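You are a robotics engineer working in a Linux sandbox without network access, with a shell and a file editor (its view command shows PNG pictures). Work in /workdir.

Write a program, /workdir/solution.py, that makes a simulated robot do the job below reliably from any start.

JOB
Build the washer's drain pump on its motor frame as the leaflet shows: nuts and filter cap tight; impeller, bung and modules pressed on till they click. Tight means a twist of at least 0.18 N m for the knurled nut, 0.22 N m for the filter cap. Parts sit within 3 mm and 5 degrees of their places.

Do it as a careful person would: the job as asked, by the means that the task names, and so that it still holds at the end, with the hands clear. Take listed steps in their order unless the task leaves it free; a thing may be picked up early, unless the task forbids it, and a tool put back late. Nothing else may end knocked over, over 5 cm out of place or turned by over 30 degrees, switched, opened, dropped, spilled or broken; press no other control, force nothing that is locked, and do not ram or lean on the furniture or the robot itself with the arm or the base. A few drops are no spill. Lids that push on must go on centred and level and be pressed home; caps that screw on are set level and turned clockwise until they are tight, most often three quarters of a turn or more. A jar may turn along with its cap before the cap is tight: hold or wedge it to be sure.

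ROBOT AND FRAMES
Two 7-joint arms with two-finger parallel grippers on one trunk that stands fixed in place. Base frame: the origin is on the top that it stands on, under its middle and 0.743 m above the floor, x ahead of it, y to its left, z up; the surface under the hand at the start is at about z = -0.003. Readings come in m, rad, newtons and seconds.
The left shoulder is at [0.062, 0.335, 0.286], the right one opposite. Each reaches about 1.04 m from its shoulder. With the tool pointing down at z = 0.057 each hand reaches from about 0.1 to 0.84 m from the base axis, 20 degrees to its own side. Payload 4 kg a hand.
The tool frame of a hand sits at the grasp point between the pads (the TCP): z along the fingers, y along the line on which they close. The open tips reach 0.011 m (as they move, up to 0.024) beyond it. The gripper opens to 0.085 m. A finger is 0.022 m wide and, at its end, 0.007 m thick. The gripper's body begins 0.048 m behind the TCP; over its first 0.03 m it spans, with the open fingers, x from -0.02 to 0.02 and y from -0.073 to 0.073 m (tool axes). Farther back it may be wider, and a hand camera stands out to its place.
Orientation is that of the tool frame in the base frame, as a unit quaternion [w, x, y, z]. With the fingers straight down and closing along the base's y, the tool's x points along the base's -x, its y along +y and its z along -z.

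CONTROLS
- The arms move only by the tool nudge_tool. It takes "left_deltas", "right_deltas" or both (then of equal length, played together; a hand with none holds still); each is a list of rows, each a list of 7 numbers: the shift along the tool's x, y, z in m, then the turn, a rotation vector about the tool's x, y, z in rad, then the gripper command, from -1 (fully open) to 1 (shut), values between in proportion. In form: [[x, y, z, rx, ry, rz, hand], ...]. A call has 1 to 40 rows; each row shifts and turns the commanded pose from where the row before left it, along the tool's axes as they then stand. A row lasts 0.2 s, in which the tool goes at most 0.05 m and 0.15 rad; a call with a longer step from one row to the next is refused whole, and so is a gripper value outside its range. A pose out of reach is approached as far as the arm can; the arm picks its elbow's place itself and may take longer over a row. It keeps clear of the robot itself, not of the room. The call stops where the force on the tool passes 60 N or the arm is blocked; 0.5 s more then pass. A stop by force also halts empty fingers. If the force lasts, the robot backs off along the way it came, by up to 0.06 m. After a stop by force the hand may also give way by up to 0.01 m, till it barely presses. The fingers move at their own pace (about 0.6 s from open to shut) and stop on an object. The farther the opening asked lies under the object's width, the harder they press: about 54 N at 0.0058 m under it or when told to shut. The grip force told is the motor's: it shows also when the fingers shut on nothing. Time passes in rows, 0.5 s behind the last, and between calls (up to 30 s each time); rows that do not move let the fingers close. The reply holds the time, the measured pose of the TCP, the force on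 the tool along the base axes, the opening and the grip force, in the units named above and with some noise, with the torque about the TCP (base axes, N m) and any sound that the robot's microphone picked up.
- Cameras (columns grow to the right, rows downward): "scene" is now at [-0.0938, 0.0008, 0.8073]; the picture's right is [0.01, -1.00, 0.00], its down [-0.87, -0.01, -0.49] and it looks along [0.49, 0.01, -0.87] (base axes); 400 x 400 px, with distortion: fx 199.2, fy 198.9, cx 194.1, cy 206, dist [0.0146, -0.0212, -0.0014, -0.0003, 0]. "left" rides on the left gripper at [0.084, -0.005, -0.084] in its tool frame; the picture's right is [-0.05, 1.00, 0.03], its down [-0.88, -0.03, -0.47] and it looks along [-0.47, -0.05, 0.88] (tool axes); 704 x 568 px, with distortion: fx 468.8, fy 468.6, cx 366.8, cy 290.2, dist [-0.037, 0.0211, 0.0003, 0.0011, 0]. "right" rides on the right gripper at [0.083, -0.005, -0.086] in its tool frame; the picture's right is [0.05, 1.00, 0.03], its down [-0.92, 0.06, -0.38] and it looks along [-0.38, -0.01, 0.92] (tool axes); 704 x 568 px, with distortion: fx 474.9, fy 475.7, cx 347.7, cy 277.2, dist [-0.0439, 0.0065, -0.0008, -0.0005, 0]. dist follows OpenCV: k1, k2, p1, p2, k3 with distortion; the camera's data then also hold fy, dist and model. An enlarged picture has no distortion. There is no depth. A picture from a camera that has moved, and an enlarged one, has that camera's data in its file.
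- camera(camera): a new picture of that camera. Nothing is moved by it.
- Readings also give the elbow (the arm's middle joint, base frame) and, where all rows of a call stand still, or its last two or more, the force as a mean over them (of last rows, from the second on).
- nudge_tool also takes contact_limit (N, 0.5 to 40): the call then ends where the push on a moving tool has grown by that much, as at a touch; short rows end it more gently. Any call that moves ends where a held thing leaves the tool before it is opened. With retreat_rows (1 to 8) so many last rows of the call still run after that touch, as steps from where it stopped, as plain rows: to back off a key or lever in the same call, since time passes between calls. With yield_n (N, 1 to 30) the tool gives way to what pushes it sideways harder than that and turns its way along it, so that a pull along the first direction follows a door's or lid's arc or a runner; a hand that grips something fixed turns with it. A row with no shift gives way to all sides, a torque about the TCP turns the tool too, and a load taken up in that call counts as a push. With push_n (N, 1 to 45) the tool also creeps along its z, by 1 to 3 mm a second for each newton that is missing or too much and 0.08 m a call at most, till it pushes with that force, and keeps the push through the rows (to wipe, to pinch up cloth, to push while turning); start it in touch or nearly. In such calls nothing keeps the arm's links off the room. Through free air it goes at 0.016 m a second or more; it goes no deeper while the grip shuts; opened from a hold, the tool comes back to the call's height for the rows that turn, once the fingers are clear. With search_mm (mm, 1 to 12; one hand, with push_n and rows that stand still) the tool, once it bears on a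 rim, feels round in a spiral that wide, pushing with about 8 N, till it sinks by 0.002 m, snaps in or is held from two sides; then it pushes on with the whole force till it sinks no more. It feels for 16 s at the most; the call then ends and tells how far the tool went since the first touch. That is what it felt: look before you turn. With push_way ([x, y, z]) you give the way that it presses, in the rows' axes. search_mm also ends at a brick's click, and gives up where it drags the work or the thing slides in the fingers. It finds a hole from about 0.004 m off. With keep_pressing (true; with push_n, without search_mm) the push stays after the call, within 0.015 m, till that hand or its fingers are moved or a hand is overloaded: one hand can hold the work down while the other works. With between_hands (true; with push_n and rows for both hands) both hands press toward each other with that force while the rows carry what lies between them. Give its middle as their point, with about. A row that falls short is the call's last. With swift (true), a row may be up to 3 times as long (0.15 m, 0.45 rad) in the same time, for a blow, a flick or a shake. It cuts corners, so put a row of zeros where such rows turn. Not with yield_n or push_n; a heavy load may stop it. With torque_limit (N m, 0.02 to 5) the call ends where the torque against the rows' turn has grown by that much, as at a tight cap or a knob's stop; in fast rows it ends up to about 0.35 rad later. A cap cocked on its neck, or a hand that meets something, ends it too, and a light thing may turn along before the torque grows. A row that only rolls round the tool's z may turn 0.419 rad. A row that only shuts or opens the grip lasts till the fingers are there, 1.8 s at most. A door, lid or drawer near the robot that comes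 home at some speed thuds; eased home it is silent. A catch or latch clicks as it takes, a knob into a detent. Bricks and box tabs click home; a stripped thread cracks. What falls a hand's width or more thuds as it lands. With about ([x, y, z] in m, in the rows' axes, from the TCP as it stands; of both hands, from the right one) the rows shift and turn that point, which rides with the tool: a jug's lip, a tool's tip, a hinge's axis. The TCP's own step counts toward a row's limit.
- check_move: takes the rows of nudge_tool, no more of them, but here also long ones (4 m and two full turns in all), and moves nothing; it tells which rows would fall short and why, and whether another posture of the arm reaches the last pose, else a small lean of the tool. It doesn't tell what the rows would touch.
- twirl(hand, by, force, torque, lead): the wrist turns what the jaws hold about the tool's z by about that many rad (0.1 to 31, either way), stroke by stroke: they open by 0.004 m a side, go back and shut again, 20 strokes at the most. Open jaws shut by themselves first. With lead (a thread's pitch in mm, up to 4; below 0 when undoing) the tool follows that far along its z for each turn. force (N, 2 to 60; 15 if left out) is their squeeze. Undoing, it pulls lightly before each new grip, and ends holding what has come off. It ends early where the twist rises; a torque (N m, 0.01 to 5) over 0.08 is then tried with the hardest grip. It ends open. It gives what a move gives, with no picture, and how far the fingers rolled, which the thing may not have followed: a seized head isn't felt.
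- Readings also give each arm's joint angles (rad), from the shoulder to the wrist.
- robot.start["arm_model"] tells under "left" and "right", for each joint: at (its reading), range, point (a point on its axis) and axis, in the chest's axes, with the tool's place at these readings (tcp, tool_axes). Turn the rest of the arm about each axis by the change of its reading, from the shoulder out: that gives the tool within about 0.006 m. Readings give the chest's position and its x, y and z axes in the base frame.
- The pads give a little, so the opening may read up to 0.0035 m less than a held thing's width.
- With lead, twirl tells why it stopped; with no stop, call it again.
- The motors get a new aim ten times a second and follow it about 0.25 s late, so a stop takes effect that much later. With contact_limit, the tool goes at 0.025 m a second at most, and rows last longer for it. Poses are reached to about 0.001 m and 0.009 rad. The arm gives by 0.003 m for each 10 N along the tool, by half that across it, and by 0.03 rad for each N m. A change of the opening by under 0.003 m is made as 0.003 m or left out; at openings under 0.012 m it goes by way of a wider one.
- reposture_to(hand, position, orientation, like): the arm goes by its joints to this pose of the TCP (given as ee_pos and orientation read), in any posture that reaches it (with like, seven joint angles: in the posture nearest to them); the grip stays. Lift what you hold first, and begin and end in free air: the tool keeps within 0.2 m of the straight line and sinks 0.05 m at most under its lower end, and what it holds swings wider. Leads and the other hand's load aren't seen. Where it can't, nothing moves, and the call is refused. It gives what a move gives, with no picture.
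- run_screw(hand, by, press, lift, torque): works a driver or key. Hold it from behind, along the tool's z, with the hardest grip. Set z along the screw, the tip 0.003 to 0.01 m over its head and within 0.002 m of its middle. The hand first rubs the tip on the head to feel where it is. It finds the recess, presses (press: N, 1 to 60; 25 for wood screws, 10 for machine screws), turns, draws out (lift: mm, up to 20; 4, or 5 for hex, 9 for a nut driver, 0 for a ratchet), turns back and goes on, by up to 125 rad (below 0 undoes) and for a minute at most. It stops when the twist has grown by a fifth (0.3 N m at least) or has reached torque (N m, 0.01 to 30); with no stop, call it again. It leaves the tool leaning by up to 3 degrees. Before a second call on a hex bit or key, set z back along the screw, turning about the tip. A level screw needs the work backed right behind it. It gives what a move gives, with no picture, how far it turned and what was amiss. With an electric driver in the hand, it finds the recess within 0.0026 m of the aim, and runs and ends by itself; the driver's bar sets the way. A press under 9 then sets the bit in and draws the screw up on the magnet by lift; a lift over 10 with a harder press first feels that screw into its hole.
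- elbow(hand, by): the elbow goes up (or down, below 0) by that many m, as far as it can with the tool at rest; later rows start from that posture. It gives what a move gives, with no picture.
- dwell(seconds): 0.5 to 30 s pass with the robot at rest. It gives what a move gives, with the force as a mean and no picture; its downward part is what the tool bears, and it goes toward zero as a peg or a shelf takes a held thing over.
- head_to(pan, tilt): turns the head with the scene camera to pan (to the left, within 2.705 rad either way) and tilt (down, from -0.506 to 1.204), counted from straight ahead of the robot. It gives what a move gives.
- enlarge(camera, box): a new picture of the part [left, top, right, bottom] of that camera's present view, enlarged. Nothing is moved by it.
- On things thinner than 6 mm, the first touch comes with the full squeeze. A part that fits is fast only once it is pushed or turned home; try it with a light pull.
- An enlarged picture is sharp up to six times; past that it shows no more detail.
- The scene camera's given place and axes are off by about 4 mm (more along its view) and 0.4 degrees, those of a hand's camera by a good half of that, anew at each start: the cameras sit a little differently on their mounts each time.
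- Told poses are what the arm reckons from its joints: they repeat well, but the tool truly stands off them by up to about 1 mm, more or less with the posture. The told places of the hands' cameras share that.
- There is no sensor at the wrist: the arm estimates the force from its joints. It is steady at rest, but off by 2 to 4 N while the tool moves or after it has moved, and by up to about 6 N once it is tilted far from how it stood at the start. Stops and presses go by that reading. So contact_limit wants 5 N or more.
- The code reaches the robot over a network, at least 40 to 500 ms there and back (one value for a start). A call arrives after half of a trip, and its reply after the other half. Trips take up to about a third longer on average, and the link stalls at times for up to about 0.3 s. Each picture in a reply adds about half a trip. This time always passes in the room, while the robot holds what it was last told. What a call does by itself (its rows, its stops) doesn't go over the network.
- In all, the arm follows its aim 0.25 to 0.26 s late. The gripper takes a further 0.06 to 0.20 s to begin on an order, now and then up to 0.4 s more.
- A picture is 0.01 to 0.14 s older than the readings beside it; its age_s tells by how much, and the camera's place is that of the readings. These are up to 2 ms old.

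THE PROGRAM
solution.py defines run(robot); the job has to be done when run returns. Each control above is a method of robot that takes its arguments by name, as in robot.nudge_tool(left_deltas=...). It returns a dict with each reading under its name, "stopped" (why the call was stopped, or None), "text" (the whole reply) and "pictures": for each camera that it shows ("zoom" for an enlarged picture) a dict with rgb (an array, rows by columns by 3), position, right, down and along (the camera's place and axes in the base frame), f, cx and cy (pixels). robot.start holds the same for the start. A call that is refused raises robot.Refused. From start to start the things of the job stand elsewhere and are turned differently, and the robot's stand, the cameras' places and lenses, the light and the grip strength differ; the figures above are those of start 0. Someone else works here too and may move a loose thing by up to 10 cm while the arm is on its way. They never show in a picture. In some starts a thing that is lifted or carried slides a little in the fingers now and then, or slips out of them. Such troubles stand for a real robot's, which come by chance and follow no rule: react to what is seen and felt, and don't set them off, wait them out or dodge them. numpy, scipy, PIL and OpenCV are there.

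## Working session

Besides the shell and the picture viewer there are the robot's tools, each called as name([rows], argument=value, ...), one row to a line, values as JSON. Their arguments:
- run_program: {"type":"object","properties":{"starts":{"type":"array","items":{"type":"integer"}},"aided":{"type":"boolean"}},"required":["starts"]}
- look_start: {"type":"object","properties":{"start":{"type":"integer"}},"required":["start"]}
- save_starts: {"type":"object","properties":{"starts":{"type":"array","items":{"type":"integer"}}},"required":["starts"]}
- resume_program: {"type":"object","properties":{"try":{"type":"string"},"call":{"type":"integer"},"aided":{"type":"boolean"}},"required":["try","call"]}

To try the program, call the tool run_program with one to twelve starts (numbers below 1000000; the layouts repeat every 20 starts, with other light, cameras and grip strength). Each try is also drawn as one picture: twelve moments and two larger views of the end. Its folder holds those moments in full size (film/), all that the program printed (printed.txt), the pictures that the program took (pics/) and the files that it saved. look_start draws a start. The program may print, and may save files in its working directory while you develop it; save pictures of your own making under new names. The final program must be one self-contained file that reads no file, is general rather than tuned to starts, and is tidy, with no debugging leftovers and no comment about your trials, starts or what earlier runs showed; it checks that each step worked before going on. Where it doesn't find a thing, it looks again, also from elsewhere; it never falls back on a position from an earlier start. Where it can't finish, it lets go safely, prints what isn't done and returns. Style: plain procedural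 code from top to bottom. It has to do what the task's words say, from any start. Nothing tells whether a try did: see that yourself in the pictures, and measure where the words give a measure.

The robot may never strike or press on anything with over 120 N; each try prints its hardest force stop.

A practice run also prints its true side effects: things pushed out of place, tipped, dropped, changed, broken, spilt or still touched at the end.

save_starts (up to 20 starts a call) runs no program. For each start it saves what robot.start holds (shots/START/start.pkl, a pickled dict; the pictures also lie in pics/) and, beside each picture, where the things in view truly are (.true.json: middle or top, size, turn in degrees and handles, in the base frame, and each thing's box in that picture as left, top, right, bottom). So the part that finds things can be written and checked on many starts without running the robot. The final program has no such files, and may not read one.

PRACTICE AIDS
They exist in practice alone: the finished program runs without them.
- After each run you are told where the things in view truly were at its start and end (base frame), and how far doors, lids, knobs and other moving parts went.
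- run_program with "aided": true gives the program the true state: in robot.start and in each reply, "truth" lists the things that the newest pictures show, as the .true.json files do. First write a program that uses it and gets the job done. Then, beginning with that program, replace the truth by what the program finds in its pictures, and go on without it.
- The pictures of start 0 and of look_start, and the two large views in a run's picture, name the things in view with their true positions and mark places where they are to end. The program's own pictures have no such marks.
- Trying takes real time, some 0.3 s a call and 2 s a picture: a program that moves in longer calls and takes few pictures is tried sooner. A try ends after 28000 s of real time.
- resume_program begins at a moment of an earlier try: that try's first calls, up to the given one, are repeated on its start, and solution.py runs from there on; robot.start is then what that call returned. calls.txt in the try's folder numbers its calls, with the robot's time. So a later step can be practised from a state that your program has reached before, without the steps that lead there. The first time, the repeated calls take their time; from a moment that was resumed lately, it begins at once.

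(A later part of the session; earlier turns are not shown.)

```bash
cd /workdir; mkdir -p dev; cat > dev/base0.py <<'EOF'
import numpy as np, cv2, pickle, time
from scipy.spatial.transform import Rotation as Rot
np.set_printoptions(precision=4, suppress=True, linewidth=200)
S = {}
def init(robot):
    S['robot']=robot; S['r']=robot.start; S['g']={h:(1-2*robot.start[h+'_grip_width']/0.085 if robot.start[h+'_grip_force']<3 else 1) for h in ('left','right')}
    S['g']={h:float(np.clip(v,-1,1)) for h,v in S['g'].items()}
def call(name, **kw):
    r=getattr(S['robot'],name)(**kw)
    if 'left_ee_pos' in r: S['r']=r
    return r
def pos(h): return np.array(S['r'][h+'_ee_pos'],float)
def rot(h):
    q=S['r'][h+'_orientation']; return Rot.from_quat([q[1],q[2],q[3],q[0]]).as_matrix()
DOWN=np.diag([-1.,1,-1])
def down(yaw=0,pitch=0): return Rot.from_euler('z',yaw).as_matrix()@DOWN@Rot.from_euler('y',pitch).as_matrix()
def rows_to(p0,R0,p1,R1,g,step=0.045,turn=0.14):
    rv=Rot.from_matrix(R0.T@R1).as_rotvec()
    n=int(max(1,np.ceil(np.linalg.norm(p1-p0)/step),np.ceil(np.linalg.norm(rv)/turn)))
    rows=[]
    for i in range(n):
        Ri=R0@Rot.from_rotvec(rv*i/n).as_matrix()
        rows.append([*map(float,Ri.T@(p1-p0)/n),*map(float,rv/n),g])
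    return rows
def gcmd(w): return float(np.clip(1-2*w/0.085,-1,1))
def move(h,p,R=None,w=None,step=0.045,turn=0.14,**kw):
    if w is not None: S['g'][h]=gcmd(w)
    R=rot(h) if R is None else R
    rows=rows_to(pos(h),rot(h),np.array(p,float),R,S['g'][h],step,turn)
    for i in range(0,len(rows),40):
        r=call('nudge_tool',**{h+'_deltas':rows[i:i+40]},**kw)
        if r['stopped']: print('STOP',r['stopped']); break
    return r
def grip(h,w,n=1):
    S['g'][h]=gcmd(w)
    return call('nudge_tool',**{h+'_deltas':[[0,0,0,0,0,0,S['g'][h]]]*n})
def save(name,obj):
    pickle.dump(obj,open(name+'.pkl','wb'))
EOF
cat > dev/e1.py <<'EOF'
def run(robot):
    init(robot)
    r=move('right',[0.35,-0.4,0.3],down())
    print(r['text']); print(r.keys(), r['pictures'].keys())
    r=move('left',[0.47,-0.05,0.33],down(0,-0.5))
    print(r['text'])
    r=call('camera',camera='left'); print(r['text'], r.keys())
    p=r['pictures']['left']
    for j in range(2):
        for i in range(3):
            r=call('enlarge',camera='left',box=[30+i*210,40+j*200,30+i*210+240,40+j*200+220])
    print(r['text'], {k:(v if k!='rgb' else v.shape) for k,v in r['pictures']['zoom'].items()})
    r=move('left',[0.35,0.4,0.3],down())
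    r=call('enlarge',camera='scene',box=[155,90,260,170])
    print(r['text'], {k:(v if k!='rgb' else v.shape) for k,v in r['pictures']['zoom'].items()})
    print(r.get('truth'))
EOF
cat dev/base0.py dev/e1.py > solution.py
```

```text
(no output)
```

run_program(starts=[0], aided=true)

```text
start 0: the program ran to its end; ended at 10 s after 11 calls; force stops 0; side effects: none; picture: runs/004_start0/film.png
truly, at the start (base frame, m): magnet rotor middle [0.548, 0.143, 0.029], turned -99.0 degrees; copper coil middle [0.515, -0.181, 0.011], turned 139.0 degrees; copper coil middle [0.634, -0.453, 0.011], turned 159.0 degrees; bearing plate middle [0.255, 0.31, 0.008], turned -103.0 degrees; shaft seal middle [0.437, -0.479, 0.003], turned -131.0 degrees; housing gasket middle [0.351, 0.165, 0.001]; pump housing middle [0.342, -0.029, 0.028], turned -139.0 degrees; rubber buffer middle [0.442, 0.163, 0.002], turned 29.0 degrees; lint filter middle [0.35, -0.299, 0.019], turned 68.0 degrees; impeller middle [0.353, -0.165, 0.004], turned 74.0 degrees; knurled nut middle [0.204, 0.179, 0.005], turned -17.0 degrees; knurled nut middle [0.548, -0.154, 0.005], turned 23.0 degrees; filter cap middle [0.433, -0.202, 0.018], turned -67.0 degrees; drain bung middle [0.376, 0.076, 0.006], turned 44.0 degrees; cut-out module middle [0.434, -0.27, 0.005], turned -12.0 degrees; capacitor module middle [0.352, -0.216, 0.005], turned 132.0 degrees
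truly, at the end (base frame, m): magnet rotor middle [0.548, 0.143, 0.029], turned -99.0 degrees; copper coil middle [0.515, -0.181, 0.011], turned 139.0 degrees; copper coil middle [0.634, -0.453, 0.011], turned 159.0 degrees; bearing plate middle [0.255, 0.31, 0.008], turned -103.0 degrees; shaft seal middle [0.437, -0.479, 0.003], turned -131.0 degrees; housing gasket middle [0.351, 0.165, 0.001]; pump housing middle [0.342, -0.029, 0.028], turned -139.0 degrees; rubber buffer middle [0.296, -0.331, 0.002], turned -78.0 degrees; lint filter middle [0.35, -0.299, 0.019], turned 68.0 degrees; impeller middle [0.353, -0.165, 0.004], turned 74.0 degrees; knurled nut middle [0.204, 0.179, 0.005], turned -17.0 degrees; knurled nut middle [0.548, -0.154, 0.005], turned 23.0 degrees; filter cap middle [0.433, -0.202, 0.018], turned -67.0 degrees; cut-out module middle [0.434, -0.27, 0.005], turned -12.0 degrees; capacitor module middle [0.352, -0.216, 0.005], turned 132.0 degrees; drain hose pack middle [0.357, 0.5, 0.026], turned -87.0 degrees
along': array([ 0.4861,  0.0056, -0.8739]), 'f': 760.5, 'cx': 148.9, 'cy': 489.3, 'age_s': 0.033, 'rgb': (400, 400, 3)}
[{'name': 'magnet rotor', 'centre': [0.548, 0.143, 0.029], 'size': [0.023, 0.023, 0.063], 'yaw': -99.0, 'tilt': 0, 'foot_top_z': [-0.003, 0.06]}, {'name': 'copper coil', 'centre': [0.515, -0.181, 0.011], 'size': [0.027, 0.027, 0.028], 'yaw': 139.0, 'tilt': 0, 'foot_top_z': [-0.003, 0.025]}, {'name': 'copper coil', 'centre': [0.634, -0.453, 0.011], 'size': [0.027, 0.027, 0.028], 'yaw': 159.0, 'tilt': 0, 'foot_top_z': [-0.003, 0.025]}, {'name': 'bearing plate', 'centre': [0.255, 0.31, 0.008], 'size': [0.156, 0.057, 0.021], 'yaw': -103.0, 'tilt': 0, 'foot_top_z': [-0.003, 0.018]}, {'name': 'shaft seal', 'centre': [0.437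, -0.479, 0.003], 'size': [0.022, 0.022, 0.011], 'yaw': -131.0, 'tilt': 0, 'foot_top_z': [-0.003, 0.008]}, {'name': 'housing gasket', 'centre': [0.351, 0.165, 0.001], 'corners': [[0.337, 0.188, -0.002], [0.329, 0.15, -0.002], [0.367, 0.145, -0.002], [0.374, 0.176, -0.002]], 'top_z': 0.004}, {'name': 'pump housing', 'centre': [0.342, -0.029, 0.028], 'size': [0.154, 0.106, 0.061], 'yaw': -139.0, 'tilt': 0, 'foot_top_z': [-0.003, 0.058]}, {'name': 'lint filter', 'centre': [0.35, -0.299, 0.019], 'size': [0.037, 0.037, 0.044], 'yaw': 68.0, 'tilt': 0, 'foot_top_z': [-0.003, 0.042]}, {'name': 'impeller', 'centre': [0.353, -0.165, 0.004], 'size': [0.031, 0.031, 0.014], 'yaw': 74.0, 'tilt': 0, 'foot_top_z': [-0.003, 0.011]}, {'name': 'knurled nut', 'centre': [0.204, 0.179, 0.005], 'size': [0.026, 0.026, 0.015], 'yaw': -17.0, 'tilt': 0, 'foot_top_z': [-0.003, 0.012]}, {'name': 'knurled nut', 'centre': [0.548, -0.154, 0.005], 'size': [0.026, 0.026, 0.015], 'yaw': 23.0, 'tilt': 0, 'foot_top_z': [-0.003, 0.012]}, {'name': 'filter cap', 'centre': [0.433, -0.202, 0.018], 'size': [0.058, 0.058, 0.041], 'yaw': -67.0, 'tilt': 0, 'foot_top_z': [-0.003, 0.039]}, {'name': 'cut-out module', 'centre': [0.434, -0.27, 0.005], 'size': [0.022, 0.015, 0.026], 'yaw': -12.0, 'tilt': 90, 'foot_top_z': [-0.003, 0.012]}, {'name': 'capacitor module', 'centre': [0.352, -0.216, 0.005], 'size': [0.022, 0.015, 0.026], 'yaw': 132.0, 'tilt': 90, 'foot_top_z': [-0.003, 0.012]}, {'name': 'drain hose pack', 'centre': [0.357, 0.5, 0.026], 'size': [0.15, 0.197, 0.057], 'yaw': -87.0, 'tilt': 0, 'foot_top_z': [-0.003, 0.054]}, {'name': 'drive belt pack', 'centre': [0.372, -0.59, 0.026], 'size': [0.15, 0.197, 0.057], 'yaw': -90.0, 'tilt': 0, 'foot_top_z': [-0.003, 0.054]}]
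```

```bash
cd /workdir; ls -R runs/004_start0; cut -c1-400 runs/004_start0/printed.txt | head -90; cat runs/004_start0/calls.txt | cut -c1-300
```

```text
runs/004_start0:
calls.txt
film
film.png
pics
printed.txt
solution.py

runs/004_start0/film:
00_0s.png
01_0s.png
02_0s.png
03_10s.png
04_10s.png
05_10s.png
06_10s.png
07_10s.png
08_10s.png
09_10s.png
10_10s.png
11_10s.png

runs/004_start0/pics:
000_left.json
000_left.png
000_right.json
000_right.png
000_scene.json
000_scene.png
003_left.json
003_left.png
004_zoom.json
004_zoom.png
005_zoom.json
005_zoom.png
006_zoom.json
006_zoom.png
007_zoom.json
007_zoom.png
008_zoom.json
008_zoom.png
009_zoom.json
009_zoom.png
012_zoom.json
012_zoom.png
time_s: 1.6
left_ee_pos: [0.3676, 0.0796, 0.3544]
left_orientation: [0.0, 0.0, 1.0, -0.001]
left_wrist_force: [-0.8, 0.1, -0.3]
left_wrist_torque: [-0.01, -0.14, 0.04]
left_grip_width: 0.0853
left_grip_force: 0.2
left_joint angles: [0.459, 0.216, -0.283, 1.471, 0.059, 1.463, 2.4]
left_elbow: [0.1419, 0.296, 0.6969]
right_ee_pos: [0.3494, -0.4006, 0.3001]
right_orientation: [0.001, 0.0, 1.0, 0.002]
right_wrist_force: [1.4, 1.1, -0.6]
right_wrist_torque: [-0.24, 0.34, -0.01]
right_grip_width: 0.0853
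right_grip_force: 0.0
right_joint angles: [-1.482, 0.501, -1.763, 1.862, 0.496, 1.403, 2.747]
right_elbow: [0.0639, -0.5269, 0.6581]
right joints allow a turn about the tool's z of: [6.283, -1.047]
chest position: [0.0, 0.0, 0.2861]
chest axes: [[1.0, -0.0001, 0.0], [0.0001, 1.0, 0.0], [0.0, 0.0, 1.0]]
head pan, tilt: [0.012, 1.063]
dict_keys(['stopped', 'text', 'time_s', 'left_ee_pos', 'left_orientation', 'left_wrist_force', 'left_wrist_torque', 'left_grip_width', 'left_grip_force', 'left_joint angles', 'left_elbow', 'right_ee_pos', 'right_orientation', 'right_wrist_force', 'right_wrist_torque', 'right_grip_width', 'right_grip_force', 'right_joint angles', 'right_elbow', "right joints allow a turn about the tool's z of", 'ch
time_s: 3.2
left_ee_pos: [0.4701, -0.0507, 0.3303]
left_orientation: [0.248, -0.001, 0.969, 0.003]
left_wrist_force: [-1.4, -1.3, -2.3]
left_wrist_torque: [0.46, -0.3, 0.19]
left_grip_width: 0.0853
left_grip_force: 0.1
left_joint angles: [0.803, 0.4, -0.248, 1.415, 0.581, 1.129, 1.92]
left_elbow: [0.1771, 0.217, 0.6741]
right_ee_pos: [0.3499, -0.4002, 0.3002]
right_orientation: [0.0, 0.0, 1.0, 0.0]
right_wrist_force: [1.3, 1.0, -0.7]
right_wrist_torque: [-0.22, 0.33, -0.02]
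right_grip_width: 0.0853
right_grip_force: 0.0
right_joint angles: [-1.475, 0.497, -1.758, 1.861, 0.496, 1.405, 2.745]
right_elbow: [0.066, -0.526, 0.658]
left joints allow a turn about the tool's z of: [1.222, -6.109]
chest position: [0.0, 0.0, 0.2861]
chest axes: [[1.0, 0.0, 0.0], [0.0, 1.0, 0.0], [0.0, 0.0, 1.0]]
head pan, tilt: [0.012, 1.063]
taken dict_keys(['stopped', 'text', 'taken', 'truth', 'pictures'])
2.56 times; it has an f, cx and cy of its own {'position': array([ 0.3557, -0.0556,  0.3634]), 'right': array([0.0538, 0.9985, 0.0007]), 'down': array([ 0.5453, -0.03  ,  0.8377]), 'along': array([ 0.8365, -0.0447, -0.5461]), 'f': 1197.9, 'cx': -172.5, 'cy': 129.8, 'age_s': 0.054, 'rgb': (570, 704, 3)}
3.82 times; it has an f, cx and cy of its own {'position': array([-0.0938,  0.0008,  0.8073]), 'right': array([ 0.0116, -0.9999,  0.    ]), 'down': array([-0.8738, -0.0101, -0.4862]), 'along': array([ 0.4861,  0.0056, -0.8739]), 'f': 760.5, 'cx': 148.9, 'cy': 489.3, 'age_s': 0.033, 'rgb': (400, 400, 3)}
[{'name': 'magnet rotor', 'centre': [0.548, 0.143, 0.029], 'size': [0.023, 0.023, 0.063], 'yaw': -99.0, 'tilt': 0, 'foot_top_z': [-0.003, 0.06]}, {'name': 'copper coil', 'centre': [0.515, -0.181, 0.011], 'size': [0.027, 0.027, 0.028], 'yaw': 139.0, 'tilt': 0, 'foot_top_z': [-0.003, 0.025]}, {'name': 'copper coil', 'centre': [0.634, -0.453, 0.011], 'size': [0.027, 0.027, 0.028], 'yaw': 159.0, 'tilt
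1 1.6 s nudge_tool
2 3.2 s nudge_tool
3 3.4 s camera
4 3.6 s enlarge
5 3.9 s enlarge
6 4.2 s enlarge
7 4.5 s enlarge
8 4.7 s enlarge
9 5.0 s enlarge
10 10.0 s nudge_tool
11 10.2 s enlarge
```

View /workdir/runs/004_start0/film.png

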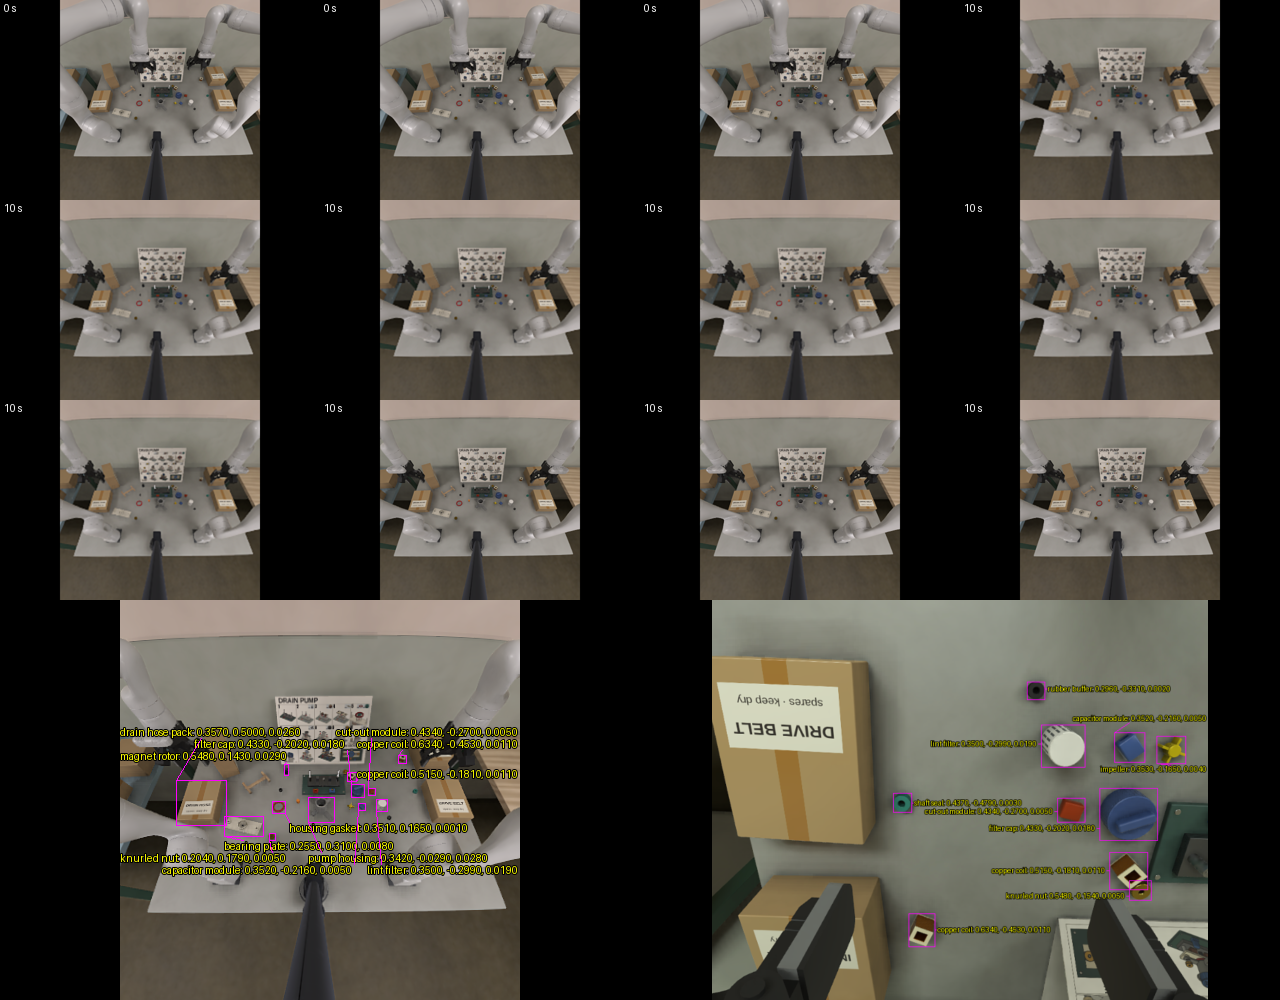

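```bash
cd /workdir; python3 -c "
import cv2,numpy as np
ims=[cv2.imread(f'runs/004_start0/pics/00{i}_zoom.png') for i in range(4,10)]
im=np.vstack([np.hstack(ims[:3]),np.hstack(ims[3:])])[::-1,::-1]
cv2.imwrite('tmp/a.png',im)"
```

```text
(no output)
```

View /workdir/tmp/a.png

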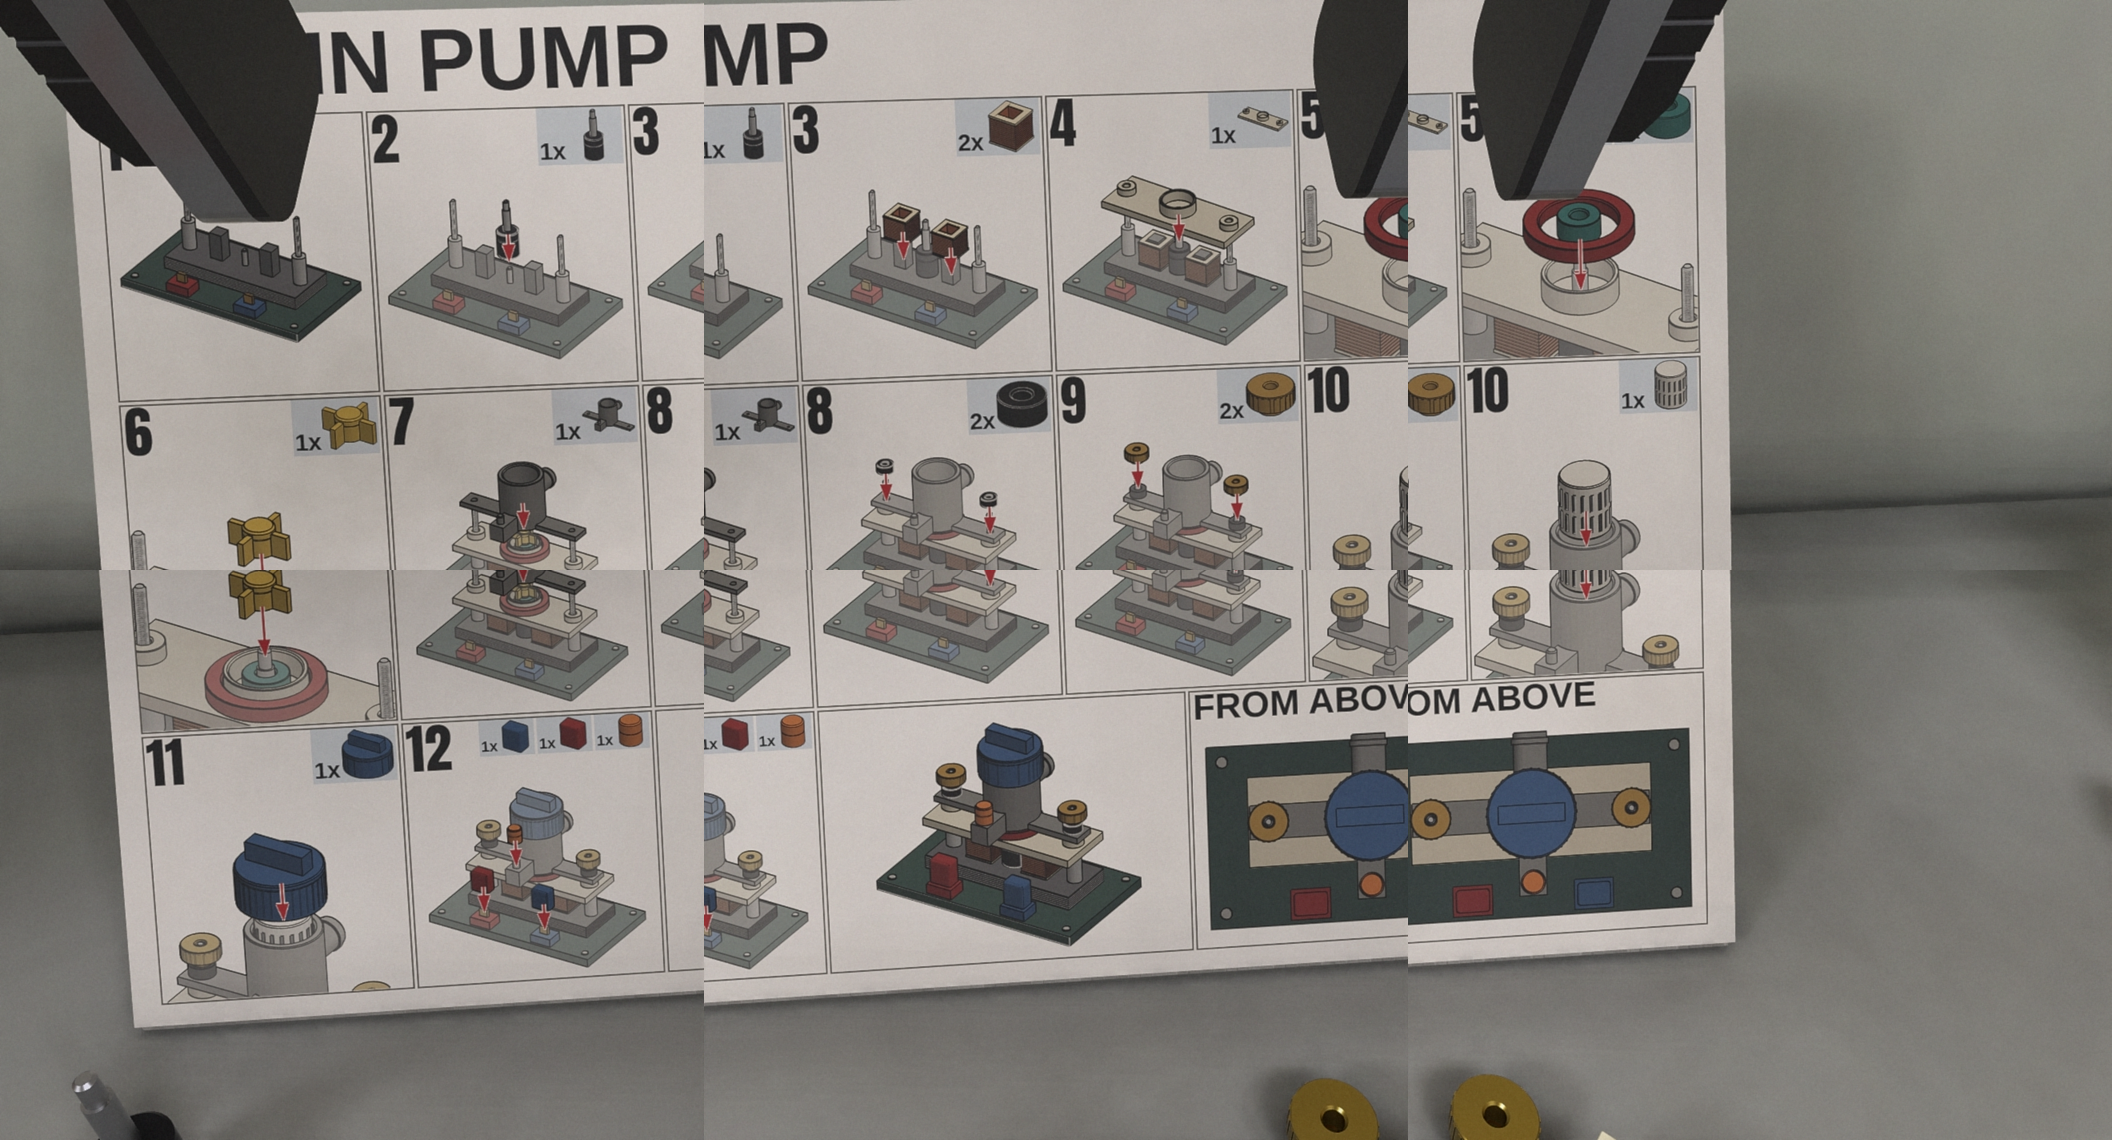

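```bash
cd /workdir; cat >> dev/base0.py <<'EOF'
MOUNT={}
def mounts(r):
    for h in ('left','right'):
        if h in r['pictures']: p=r['pictures'][h]
        else: p=call('camera',camera=h)['pictures'][h]
        R=rot(h)
        MOUNT[h]=dict(t=R.T@(p['position']-pos(h)),R=R.T@np.array([p['right'],p['down'],p['along']]).T,f=p['f'],cx=p['cx'],cy=p['cy'],dist=p['dist'],fy=p['fy'])
def pix(h,P):
    m=MOUNT[h]; c=m['R'].T@(rot(h).T@(np.array(P)-pos(h))-m['t'])
    x,y=c[:2]/c[2]; r2=x*x+y*y; k=1+m['dist'][0]*r2+m['dist'][1]*r2*r2
    return m['cx']+m['f']*x*k,m['cy']+m['fy']*y*k,m['f']/c[2]
SHOTS=[]
def zoom(h,P,size,tag=''):
    u,v,k=pix(h,P); a=max(size*k/2,568/12); b=a*704/568
    u=np.clip(u,b,704-b); v=np.clip(v,a,568-a)
    r=call('enlarge',camera=h,box=[int(u-b),int(v-a),int(u+b),int(v+a)])
    p=r['pictures']['zoom']; p['tag']=tag; p['tcp']=pos(h); p['R']=rot(h); p['hand']=h; SHOTS.append(p); return p
def view(h,P,az,el,dist):
    """camera looks at P along azimuth az, el below horizontal"""
    m=MOUNT[h]
    ray=m['R']@np.array([0,-0.25,1.]); ray/=np.linalg.norm(ray)
    tilt0=np.arctan2(-ray[0],ray[2])
    R=down(az,-((np.pi/2-el)-tilt0))
    c=np.array(P)-dist*(R@ray)
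    return c-R@m['t'],R
EOF
cat > dev/e2.py <<'EOF'
def run(robot):
    init(robot); mounts(robot.start)
    import os; print(os.getcwd(), os.listdir('.'), os.path.exists('/workdir/dev'))
    t0=time.time()
    move('right',[0.35,-0.4,0.3],down())
    L=[('frame',[0.495,-0.03,0.02],0.2,0.28),('rotor',[0.548, 0.143, 0.029],0.08,0.2),('plate',[0.255, 0.31, 0.008],0.15,0.22),('gasket',[0.351, 0.165, 0.001],0.07,0.2),('housing',[0.342, -0.029, 0.028],0.15,0.24),('buffer',[0.442, 0.163, 0.002],0.03,0.2),('nut',[0.204, 0.179, 0.005],0.04,0.2),('bung',[0.376, 0.076, 0.006],0.03,0.2)]
    Rr=[('coil',[0.515, -0.181, 0.011],0.05,0.2),('seal',[0.437, -0.479, 0.003],0.04,0.22),('filter',[0.35, -0.299, 0.019],0.07,0.2),('impeller',[0.353, -0.165, 0.004],0.04,0.2),('cap',[0.433, -0.202, 0.018],0.08,0.2),('red',[0.434, -0.27, 0.005],0.04,0.2),('blue',[0.352, -0.216, 0.005],0.04,0.2)]
    for h,l in (('left',L),('right',Rr)):
        for n,P,s,d in l:
            for az,el in ((0,1.45),(0.6,1.0),(2.2,1.0),(3.8,1.0)):
                p,R=view(h,P,az,el,d)
                p2=p.copy(); p2[2]=max(p[2],0.13)
                q=pos(h); q[2]=max(q[2],0.13); move(h,q)
                if az==0:
                    move(h,(q+p2)/2,down(1.9) if n not in('frame','coil') else down(0))
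                move(h,p2,R); r=move(h,p,R)
                call('dwell',seconds=0.5)
                print(n,az,el,pos(h)-p,p,r[h+"_joint angles"],r.get(h+" joints allow a turn about the tool's z of"))
                zoom(h,P,s,n)
        q=pos(h); q[2]=0.2; move(h,q,down(1.9))
        move(h,[0.35,0.4 if h=='left' else -0.4,0.3],down())
    save('shots',SHOTS)
    print(time.time()-t0)
EOF
cat dev/base0.py dev/e2.py > solution.py
```

```text
(no output)
```

run_program(starts=[0], aided=true)

```text
start 0: the program ran to its end; ended at 418 s after 320 calls; force stops 0; side effects: none; picture: runs/005_start0/film.png
truly, at the start (base frame, m): magnet rotor middle [0.548, 0.143, 0.029], turned -99.0 degrees; copper coil middle [0.515, -0.181, 0.011], turned 139.0 degrees; copper coil middle [0.634, -0.453, 0.011], turned 159.0 degrees; bearing plate middle [0.255, 0.31, 0.008], turned -103.0 degrees; shaft seal middle [0.437, -0.479, 0.003], turned -131.0 degrees; housing gasket middle [0.351, 0.165, 0.001]; pump housing middle [0.342, -0.029, 0.028], turned -139.0 degrees; rubber buffer middle [0.442, 0.163, 0.002], turned 29.0 degrees; lint filter middle [0.35, -0.299, 0.019], turned 68.0 degrees; impeller middle [0.353, -0.165, 0.004], turned 74.0 degrees; knurled nut middle [0.204, 0.179, 0.005], turned -17.0 degrees; knurled nut middle [0.548, -0.154, 0.005], turned 23.0 degrees; filter cap middle [0.433, -0.202, 0.018], turned -67.0 degrees; drain bung middle [0.376, 0.076, 0.006], turned 44.0 degrees; cut-out module middle [0.434, -0.27, 0.005], turned -12.0 degrees; capacitor module middle [0.352, -0.216, 0.005], turned 132.0 degrees
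truly, at the end (base frame, m): magnet rotor middle [0.548, 0.143, 0.029], turned -99.0 degrees; copper coil middle [0.515, -0.181, 0.011], turned 139.0 degrees; copper coil middle [0.634, -0.453, 0.011], turned 159.0 degrees; bearing plate middle [0.255, 0.31, 0.008], turned -103.0 degrees; shaft seal middle [0.437, -0.479, 0.003], turned -131.0 degrees; housing gasket middle [0.351, 0.165, 0.001]; pump housing middle [0.342, -0.029, 0.028], turned -139.0 degrees; rubber buffer middle [0.442, 0.163, 0.002], turned 29.0 degrees; rubber buffer middle [0.296, -0.331, 0.002], turned -78.0 degrees; lint filter middle [0.35, -0.299, 0.019], turned 68.0 degrees; impeller middle [0.353, -0.165, 0.004], turned 74.0 degrees; knurled nut middle [0.204, 0.179, 0.005], turned -17.0 degrees; knurled nut middle [0.548, -0.154, 0.005], turned 23.0 degrees; filter cap middle [0.433, -0.202, 0.018], turned -67.0 degrees; drain bung middle [0.376, 0.076, 0.006], turned 44.0 degrees; cut-out module middle [0.434, -0.27, 0.005], turned -12.0 degrees
ter 0.6 1.0 [ 0.0015 -0.      0.0011] [ 0.3474 -0.2893  0.143 ] [-1.285, 0.569, -1.531, 2.527, 1.164, 0.407, 2.566] [0.0, 0.0]
filter 2.2 1.0 [ 0.0001  0.0077 -0.0007] [ 0.3404 -0.3019  0.143 ] [-0.728, 1.838, -2.532, 2.272, 1.122, 2.04, 3.063] [6.283, 0.0]
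filter 3.8 1.0 [-0.0145  0.0153  0.0003] [ 0.3532 -0.3085  0.143 ] [-0.724, 1.836, -2.534, 2.271, 1.114, 2.04, 3.072] [6.283, 0.0]
impeller 0 1.45 [ 0.0002 -0.0001 -0.0002] [ 0.41   -0.1555  0.1142] [-0.321, 1.318, -1.74, 1.93, 1.253, 1.627, 1.501] [6.283, -1.571]
impeller 0.6 1.0 [-0.     -0.0004  0.0002] [ 0.3504 -0.1553  0.128 ] [-0.361, 1.257, -1.916, 2.499, 1.536, 1.525, 1.539] [4.538, -1.571]
impeller 2.2 1.0 [0.0002 0.0005 0.0001] [ 0.3434 -0.1679  0.128 ] [0.129, 0.447, -0.044, 2.075, 2.663, -0.878, 2.382] [6.283, -1.047]
impeller 3.8 1.0 [-0.0028  0.0029  0.0022] [ 0.3562 -0.1745  0.128 ] [0.476, 0.597, 0.049, 1.758, 3.061, -1.213, 3.061] [6.283, 0.0]
cap 0 1.45 [ 0.0005 -0.0006  0.0007] [ 0.49   -0.1925  0.1282] [0.895, 0.714, 0.962, 1.752, 2.473, -1.072, 0.305] [3.84, -3.142]
cap 0.6 1.0 [ 0.0005 -0.0002  0.0001] [ 0.4304 -0.1923  0.142 ] [0.557, 0.269, 0.386, 2.339, 2.089, -0.3, 1.379] [4.712, -2.618]
cap 2.2 1.0 [-0.0001  0.0002  0.0002] [ 0.4234 -0.2049  0.142 ] [0.18, 0.543, 0.194, 1.822, 2.639, -1.107, 2.499] [6.283, -0.873]
cap 3.8 1.0 [-0.0048  0.0039  0.0004] [ 0.4362 -0.2115  0.142 ] [0.305, 0.684, 0.049, 1.527, 3.063, -1.358, 3.054] [6.283, 0.0]
red 0 1.45 [-0.0005  0.0002 -0.0001] [ 0.491  -0.2605  0.1152] [0.747, 0.7, 0.923, 1.817, 2.485, -0.998, 0.459] [4.014, -3.142]
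red 0.6 1.0 [-0.0001 -0.0004 -0.    ] [ 0.4314 -0.2603  0.129 ] [0.155, 0.286, 0.204, 2.381, 1.927, -0.326, 1.77] [4.887, -2.269]
red 2.2 1.0 [ 0.0004 -0.0006 -0.0003] [ 0.4244 -0.2729  0.129 ] [-0.04, 0.564, 0.094, 1.826, 2.74, -1.086, 2.571] [6.283, -0.698]
red 3.8 1.0 [-0.0056  0.0055  0.0008] [ 0.4372 -0.2795  0.129 ] [0.14, 0.668, 0.052, 1.606, 3.06, -1.288, 3.056] [6.283, 0.0]
blue 0 1.45 [-0.0008  0.0001  0.0002] [ 0.409  -0.2065  0.1152] [0.974, 0.564, 0.908, 2.037, 2.548, -0.86, 0.288] [4.014, -3.316]
blue 0.6 1.0 [ 0.0044 -0.0002  0.0001] [ 0.3494 -0.2063  0.129 ] [0.012, 0.188, -0.304, 2.529, 2.332, -0.079, 1.059] [4.189, -2.618]
blue 2.2 1.0 [ 0.0001 -0.0002 -0.0001] [ 0.3424 -0.2189  0.129 ] [-0.276, 0.473, -0.394, 2.08, 2.892, -0.859, 2.285] [6.283, -0.873]
blue 3.8 1.0 [-0.0044  0.0039  0.0006] [ 0.3552 -0.2255  0.129 ] [0.332, 0.559, 0.049, 1.838, 3.056, -1.173, 3.067] [6.283, 0.0]
332.2526159286499
```

```bash
cd /workdir; ls runs runs/*/ | tail -20; cat $(ls -d runs/* | tail -1)/printed.txt | cut -c1-200
```

```text
runs/002_start0/:
pics

runs/004_start0/:
calls.txt
film
film.png
pics
printed.txt
solution.py

runs/005_start0/:
calls.txt
film
film.png
pics
printed.txt
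shots.pkl
solution.py
/workdir/runs/005_start0 ['.link', 'solution.py', 'printed.txt', 'pics'] True
frame 0 1.45 [-0.     -0.0002  0.0002] [ 0.534  -0.0138  0.2039] [0.48, 0.836, -0.265, 0.944, 0.117, 1.471, 2.456] [0.698, -6.109]
frame 0.6 1.0 [-0.     -0.0009  0.0003] [ 0.4488 -0.0419  0.2026] [0.97, 0.616, 0.045, 1.389, 0.323, 1.148, 1.473] [1.92, -5.585]
frame 2.2 1.0 [-0.0013  0.0007 -0.0014] [ 0.5083 -0.0758  0.2026] [0.773, 1.168, 0.082, 0.258, -0.009, 2.03, 0.213] [0.0, 0.0]
frame 3.8 1.0 [0.0004 0.0002 0.0008] [ 0.5404 -0.0154  0.2026] [0.522, 0.862, 0.129, 0.911, -0.38, 1.536, -1.047] [4.538, -2.269]
rotor 0 1.45 [-0.0001  0.0002 -0.0004] [0.5967 0.1561 0.1336] [0.002, 0.935, -0.656, 1.129, 0.469, 1.344, 2.536] [0.698, -6.283]
rotor 0.6 1.0 [ 0.0003 -0.0006 -0.0006] [0.5393 0.1529 0.1443] [0.325, 0.586, -0.311, 1.716, 0.658, 0.843, 1.524] [1.745, -6.109]
rotor 2.2 1.0 [-0.0001 -0.0002 -0.0001] [0.5384 0.134  0.1443] [0.463, 0.846, -0.021, 1.141, 0.157, 1.445, 0.424] [2.967, -4.189]
rotor 3.8 1.0 [0.0003 0.0002 0.0006] [0.5573 0.1337 0.1443] [0.325, 0.824, 0.194, 1.194, -0.389, 1.382, -0.71] [4.712, -2.618]
plate 0 1.45 [ 0.0005 -0.0004 -0.0006] [0.3013 0.3239 0.1324] [-0.571, 0.323, -0.721, 2.269, 0.279, 0.775, 2.786] [1.571, -6.283]
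plate 0.6 1.0 [ 0.0302  0.0038 -0.0036] [0.2369 0.3144 0.1402] [-0.728, 0.059, -0.925, 2.527, 0.284, 0.506, 2.374] [2.269, -5.411]
plate 2.2 1.0 [-0.0002  0.0003  0.    ] [0.2511 0.2918 0.1402] [0.08, 0.271, -0.422, 2.3, 0.307, 0.915, 0.209] [4.363, -3.491]
plate 3.8 1.0 [-0.0001  0.0006  0.0005] [0.2733 0.3067 0.1402] [-0.192, 0.272, -0.072, 2.257, -0.183, 0.901, -0.4] [5.411, -4.189]
gasket 0 1.45 [-0.0004 -0.0003 -0.0001] [0.3997 0.1781 0.1056] [-0.23, 0.731, -0.942, 1.908, 0.623, 0.974, 2.128] [1.571, -6.283]
gasket 0.6 1.0 [-0.0006 -0.0003  0.0003] [0.3423 0.1749 0.1163] [0.478, 0.367, -0.412, 2.29, 0.838, 0.653, 0.972] [2.443, -6.283]
gasket 2.2 1.0 [ 0.0005  0.0008 -0.    ] [0.3414 0.156  0.1163] [0.504, 0.553, -0.183, 1.876, 0.202, 1.045, 0.136] [4.014, -4.712]
gasket 3.8 1.0 [-0.0007 -0.0008 -0.0001] [0.3603 0.1557 0.1163] [0.344, 0.497, 0.077, 1.977, -0.38, 0.909, -0.66] [5.411, -3.316]
housing 0 1.45 [-0.0005  0.0002 -0.0006] [ 0.3859 -0.0143  0.1723] [0.291, 0.726, -0.813, 1.506, 0.433, 1.199, 1.974] [1.571, -6.283]
housing 0.6 1.0 [-0.     -0.0005 -0.0001] [ 0.3145 -0.03    0.177 ] [0.836, 0.55, -0.504, 1.702, 0.623, 1.145, 0.929] [2.618, -4.887]
housing 2.2 1.0 [-0.0003 -0.0006  0.0001] [ 0.3438 -0.0564  0.177 ] [0.843, 0.766, -0.192, 1.21, 0.119, 1.501, -0.087] [3.84, -3.84]
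housing 3.8 1.0 [ 0.0001 -0.0004 -0.0002] [ 0.3694 -0.0264  0.177 ] [0.698, 0.564, 0.075, 1.587, -0.396, 1.121, -1.094] [5.411, -2.443]
buffer 0 1.45 [ 0.0002  0.     -0.0004] [0.4907 0.1761 0.1066] [-0.117, 0.791, -0.737, 1.614, 0.515, 1.068, 2.361] [1.222, -6.283]
buffer 0.6 1.0 [ 0.      0.0003 -0.0005] [0.4333 0.1729 0.1173] [0.478, 0.454, -0.197, 2.077, 0.703, 0.634, 1.316] [2.094, -6.109]
buffer 2.2 1.0 [ 0.0002 -0.0004  0.0001] [0.4324 0.154  0.1173] [0.553, 0.67, 0.031, 1.613, 0.119, 1.157, 0.353] [3.665, -4.538]
buffer 3.8 1.0 [-0.0001 -0.0002  0.0003] [0.4513 0.1537 0.1173] [0.431, 0.653, 0.297, 1.674, -0.466, 1.119, -0.56] [5.061, -2.967]
nut 0 1.45 [-0.0005 -0.0003  0.0002] [0.2527 0.1921 0.1096] [0.054, 0.342, -0.585, 2.335, 0.183, 0.632, 2.361] [2.269, -6.283]
nut 0.6 1.0 [ 0.0011 -0.0001  0.0003] [0.1953 0.1889 0.1203] [1.045, 0.195, -0.29, 2.529, 0.628, 0.646, 0.66] [3.491, -3.665]
nut 2.2 1.0 [-0.      0.0007  0.0004] [0.1944 0.17   0.1203] [0.843, 0.346, -0.051, 2.246, 0.035, 0.873, 0.016] [4.712, -4.363]
nut 3.8 1.0 [0.0004 0.0002 0.0004] [0.2133 0.1697 0.1203] [0.62, 0.258, 0.258, 2.41, -0.522, 0.73, -0.585] [6.109, -3.665]
bung 0 1.45 [-0.0006  0.0002 -0.0004] [0.4247 0.0891 0.1106] [0.188, 0.677, -0.543, 1.703, 0.312, 0.96, 2.304] [1.396, -6.283]
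bung 0.6 1.0 [0.0001 0.     0.0003] [0.3673 0.0859 0.1213] [0.951, 0.45, 0.042, 2.039, 0.489, 0.691, 1.241] [2.443, -5.934]
bung 2.2 1.0 [ 0.0001  0.0004 -0.0004] [0.3664 0.067  0.1213] [0.923, 0.674, 0.279, 1.613, -0.099, 1.196, 0.319] [3.84, -4.363]
bung 3.8 1.0 [ 0.0001 -0.0011  0.0006] [0.3853 0.0667 0.1213] [0.834, 0.627, 0.559, 1.792, -0.67, 1.11, -0.583] [5.411, -2.967]
coil 0 1.45 [0.0013 0.     0.0008] [ 0.572  -0.1715  0.1212] [-0.192, 0.958, -0.997, 1.389, 0.796, 1.244, 2.272] [6.283, -0.873]
coil 0.6 1.0 [-0.     -0.0004 -0.0004] [ 0.5124 -0.1713  0.135 ] [-0.511, 0.742, -1.141, 2.058, 1.237, 0.595, 2.353] [6.283, -0.698]
coil 2.2 1.0 [ 0.0045  0.0072 -0.0009] [ 0.5054 -0.1839  0.135 ] [-0.511, 1.705, -2.155, 1.89, 1.557, 1.747, 3.061] [6.109, 0.0]
coil 3.8 1.0 [-0.0083  0.0138 -0.0008] [ 0.5182 -0.1905  0.135 ] [-0.511, 1.705, -2.155, 1.89, 1.557, 1.747, 3.061] [6.109, 0.0]
seal 0 1.45 [-0.0003  0.0005 -0.0002] [ 0.4915 -0.469   0.1331] [-0.997, 1.335, -1.754, 1.695, 1.295, 1.735, 2.405] [6.283, -0.698]
seal 0.6 1.0 [-0.0009 -0.0004  0.0001] [ 0.4252 -0.475   0.1439] [-1.405, 1.569, -2.066, 2.108, 1.361, 1.566, 2.991] [6.283, 0.0]
seal 2.2 1.0 [-0.0079  0.0163 -0.0001] [ 0.4333 -0.4909  0.1439] [-1.154, 1.847, -2.452, 2.058, 1.442, 2.047, 3.067] [6.283, 0.0]
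seal 3.8 1.0 [-0.0249  0.0101  0.0006] [ 0.449  -0.4823  0.1439] [-1.147, 1.836, -2.447, 2.058, 1.433, 2.051, 3.06] [6.283, 0.0]
filter 0 1.45 [0.     0.0004 0.0002] [ 0.407  -0.2895  0.1292] [-0.709, 1.215, -1.737, 2.033, 1.155, 1.564, 1.794] [6.283, -1.396]
filter 0.6 1.0 [ 0.0015 -0.      0.0011] [ 0.3474 -0.2893  0.143 ] [-1.285, 0.569, -1.531, 2.527, 1.164, 0.407, 2.566] [0.0, 0.0]
filter 2.2 1.0 [ 0.0001  0.0077 -0.0007] [ 0.3404 -0.3019  0.143 ] [-0.728, 1.838, -2.532, 2.272, 1.122, 2.04, 3.063] [6.283, 0.0]
filter 3.8 1.0 [-0.0145  0.0153  0.0003] [ 0.3532 -0.3085  0.143 ] [-0.724, 1.836, -2.534, 2.271, 1.114, 2.04, 3.072] [6.283, 0.0]
impeller 0 1.45 [ 0.0002 -0.0001 -0.0002] [ 0.41   -0.1555  0.1142] [-0.321, 1.318, -1.74, 1.93, 1.253, 1.627, 1.501] [6.283, -1.571]
impeller 0.6 1.0 [-0.     -0.0004  0.0002] [ 0.3504 -0.1553  0.128 ] [-0.361, 1.257, -1.916, 2.499, 1.536, 1.525, 1.539] [4.538, -1.571]
impeller 2.2 1.0 [0.0002 0.0005 0.0001] [ 0.3434 -0.1679  0.128 ] [0.129, 0.447, -0.044, 2.075, 2.663, -0.878, 2.382] [6.283, -1.047]
impeller 3.8 1.0 [-0.0028  0.0029  0.0022] [ 0.3562 -0.1745  0.128 ] [0.476, 0.597, 0.049, 1.758, 3.061, -1.213, 3.061] [6.283, 0.0]
cap 0 1.45 [ 0.0005 -0.0006  0.0007] [ 0.49   -0.1925  0.1282] [0.895, 0.714, 0.962, 1.752, 2.473, -1.072, 0.305] [3.84, -3.142]
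cap 0.6 1.0 [ 0.0005 -0.0002  0.0001] [ 0.4304 -0.1923  0.142 ] [0.557, 0.269, 0.386, 2.339, 2.089, -0.3, 1.379] [4.712, -2.618]
cap 2.2 1.0 [-0.0001  0.0002  0.0002] [ 0.4234 -0.2049  0.142 ] [0.18, 0.543, 0.194, 1.822, 2.639, -1.107, 2.499] [6.283, -0.873]
cap 3.8 1.0 [-0.0048  0.0039  0.0004] [ 0.4362 -0.2115  0.142 ] [0.305, 0.684, 0.049, 1.527, 3.063, -1.358, 3.054] [6.283, 0.0]
red 0 1.45 [-0.0005  0.0002 -0.0001] [ 0.491  -0.2605  0.1152] [0.747, 0.7, 0.923, 1.817, 2.485, -0.998, 0.459] [4.014, -3.142]
red 0.6 1.0 [-0.0001 -0.0004 -0.    ] [ 0.4314 -0.2603  0.129 ] [0.155, 0.286, 0.204, 2.381, 1.927, -0.326, 1.77] [4.887, -2.269]
red 2.2 1.0 [ 0.0004 -0.0006 -0.0003] [ 0.4244 -0.2729  0.129 ] [-0.04, 0.564, 0.094, 1.826, 2.74, -1.086, 2.571] [6.283, -0.698]
red 3.8 1.0 [-0.0056  0.0055  0.0008] [ 0.4372 -0.2795  0.129 ] [0.14, 0.668, 0.052, 1.606, 3.06, -1.288, 3.056] [6.283, 0.0]
blue 0 1.45 [-0.0008  0.0001  0.0002] [ 0.409  -0.2065  0.1152] [0.974, 0.564, 0.908, 2.037, 2.548, -0.86, 0.288] [4.014, -3.316]
blue 0.6 1.0 [ 0.0044 -0.0002  0.0001] [ 0.3494 -0.2063  0.129 ] [0.012, 0.188, -0.304, 2.529, 2.332, -0.079, 1.059] [4.189, -2.618]
blue 2.2 1.0 [ 0.0001 -0.0002 -0.0001] [ 0.3424 -0.2189  0.129 ] [-0.276, 0.473, -0.394, 2.08, 2.892, -0.859, 2.285] [6.283, -0.873]
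blue 3.8 1.0 [-0.0044  0.0039  0.0006] [ 0.3552 -0.2255  0.129 ] [0.332, 0.559, 0.049, 1.838, 3.056, -1.173, 3.067] [6.283, 0.0]
332.2526159286499
```

```bash
cd /workdir; cat > dev/mont.py <<'EOF'
import cv2,numpy as np,pickle,sys
def montage(ims,cols,path,w=None,labels=None):
    out=[]
    for i,im in enumerate(ims):
        im=np.ascontiguousarray(im)
        if w: im=cv2.resize(im,(w,int(w*im.shape[0]/im.shape[1])),interpolation=cv2.INTER_AREA)
        else: im=im.copy()
        if labels: cv2.putText(im,str(labels[i]),(5,18),0,0.55,(255,255,0),1,cv2.LINE_AA)
        out.append(im)
    H=max(i.shape[0] for i in out); W=max(i.shape[1] for i in out)
    rows=(len(out)+cols-1)//cols
    M=np.zeros((rows*H,cols*W,3),np.uint8)
    for i,im in enumerate(out):
        M[i//cols*H:i//cols*H+im.shape[0],i%cols*W:i%cols*W+im.shape[1]]=im
    cv2.imwrite(path,M[:,:,::-1])
EOF
python3 -c "
import sys; sys.path.insert(0,'dev')
from mont import *
S=pickle.load(open('runs/005_start0/shots.pkl','rb'))
def g(*n): return [(np.clip((s['rgb']/255.)**0.75,0,1)*255).astype(np.uint8)[::-1,::-1] for s in S if s['tag'] in n]
montage(g('frame'),2,'tmp/a.png')
montage(g('housing','plate'),3,'tmp/b.png',600)
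montage(g('rotor','gasket','buffer','nut','bung','coil'),4,'tmp/c.png',340)
montage(g('seal','filter','impeller','cap','red','blue'),4,'tmp/d.png',340)
"
```

```text
(no output)
```

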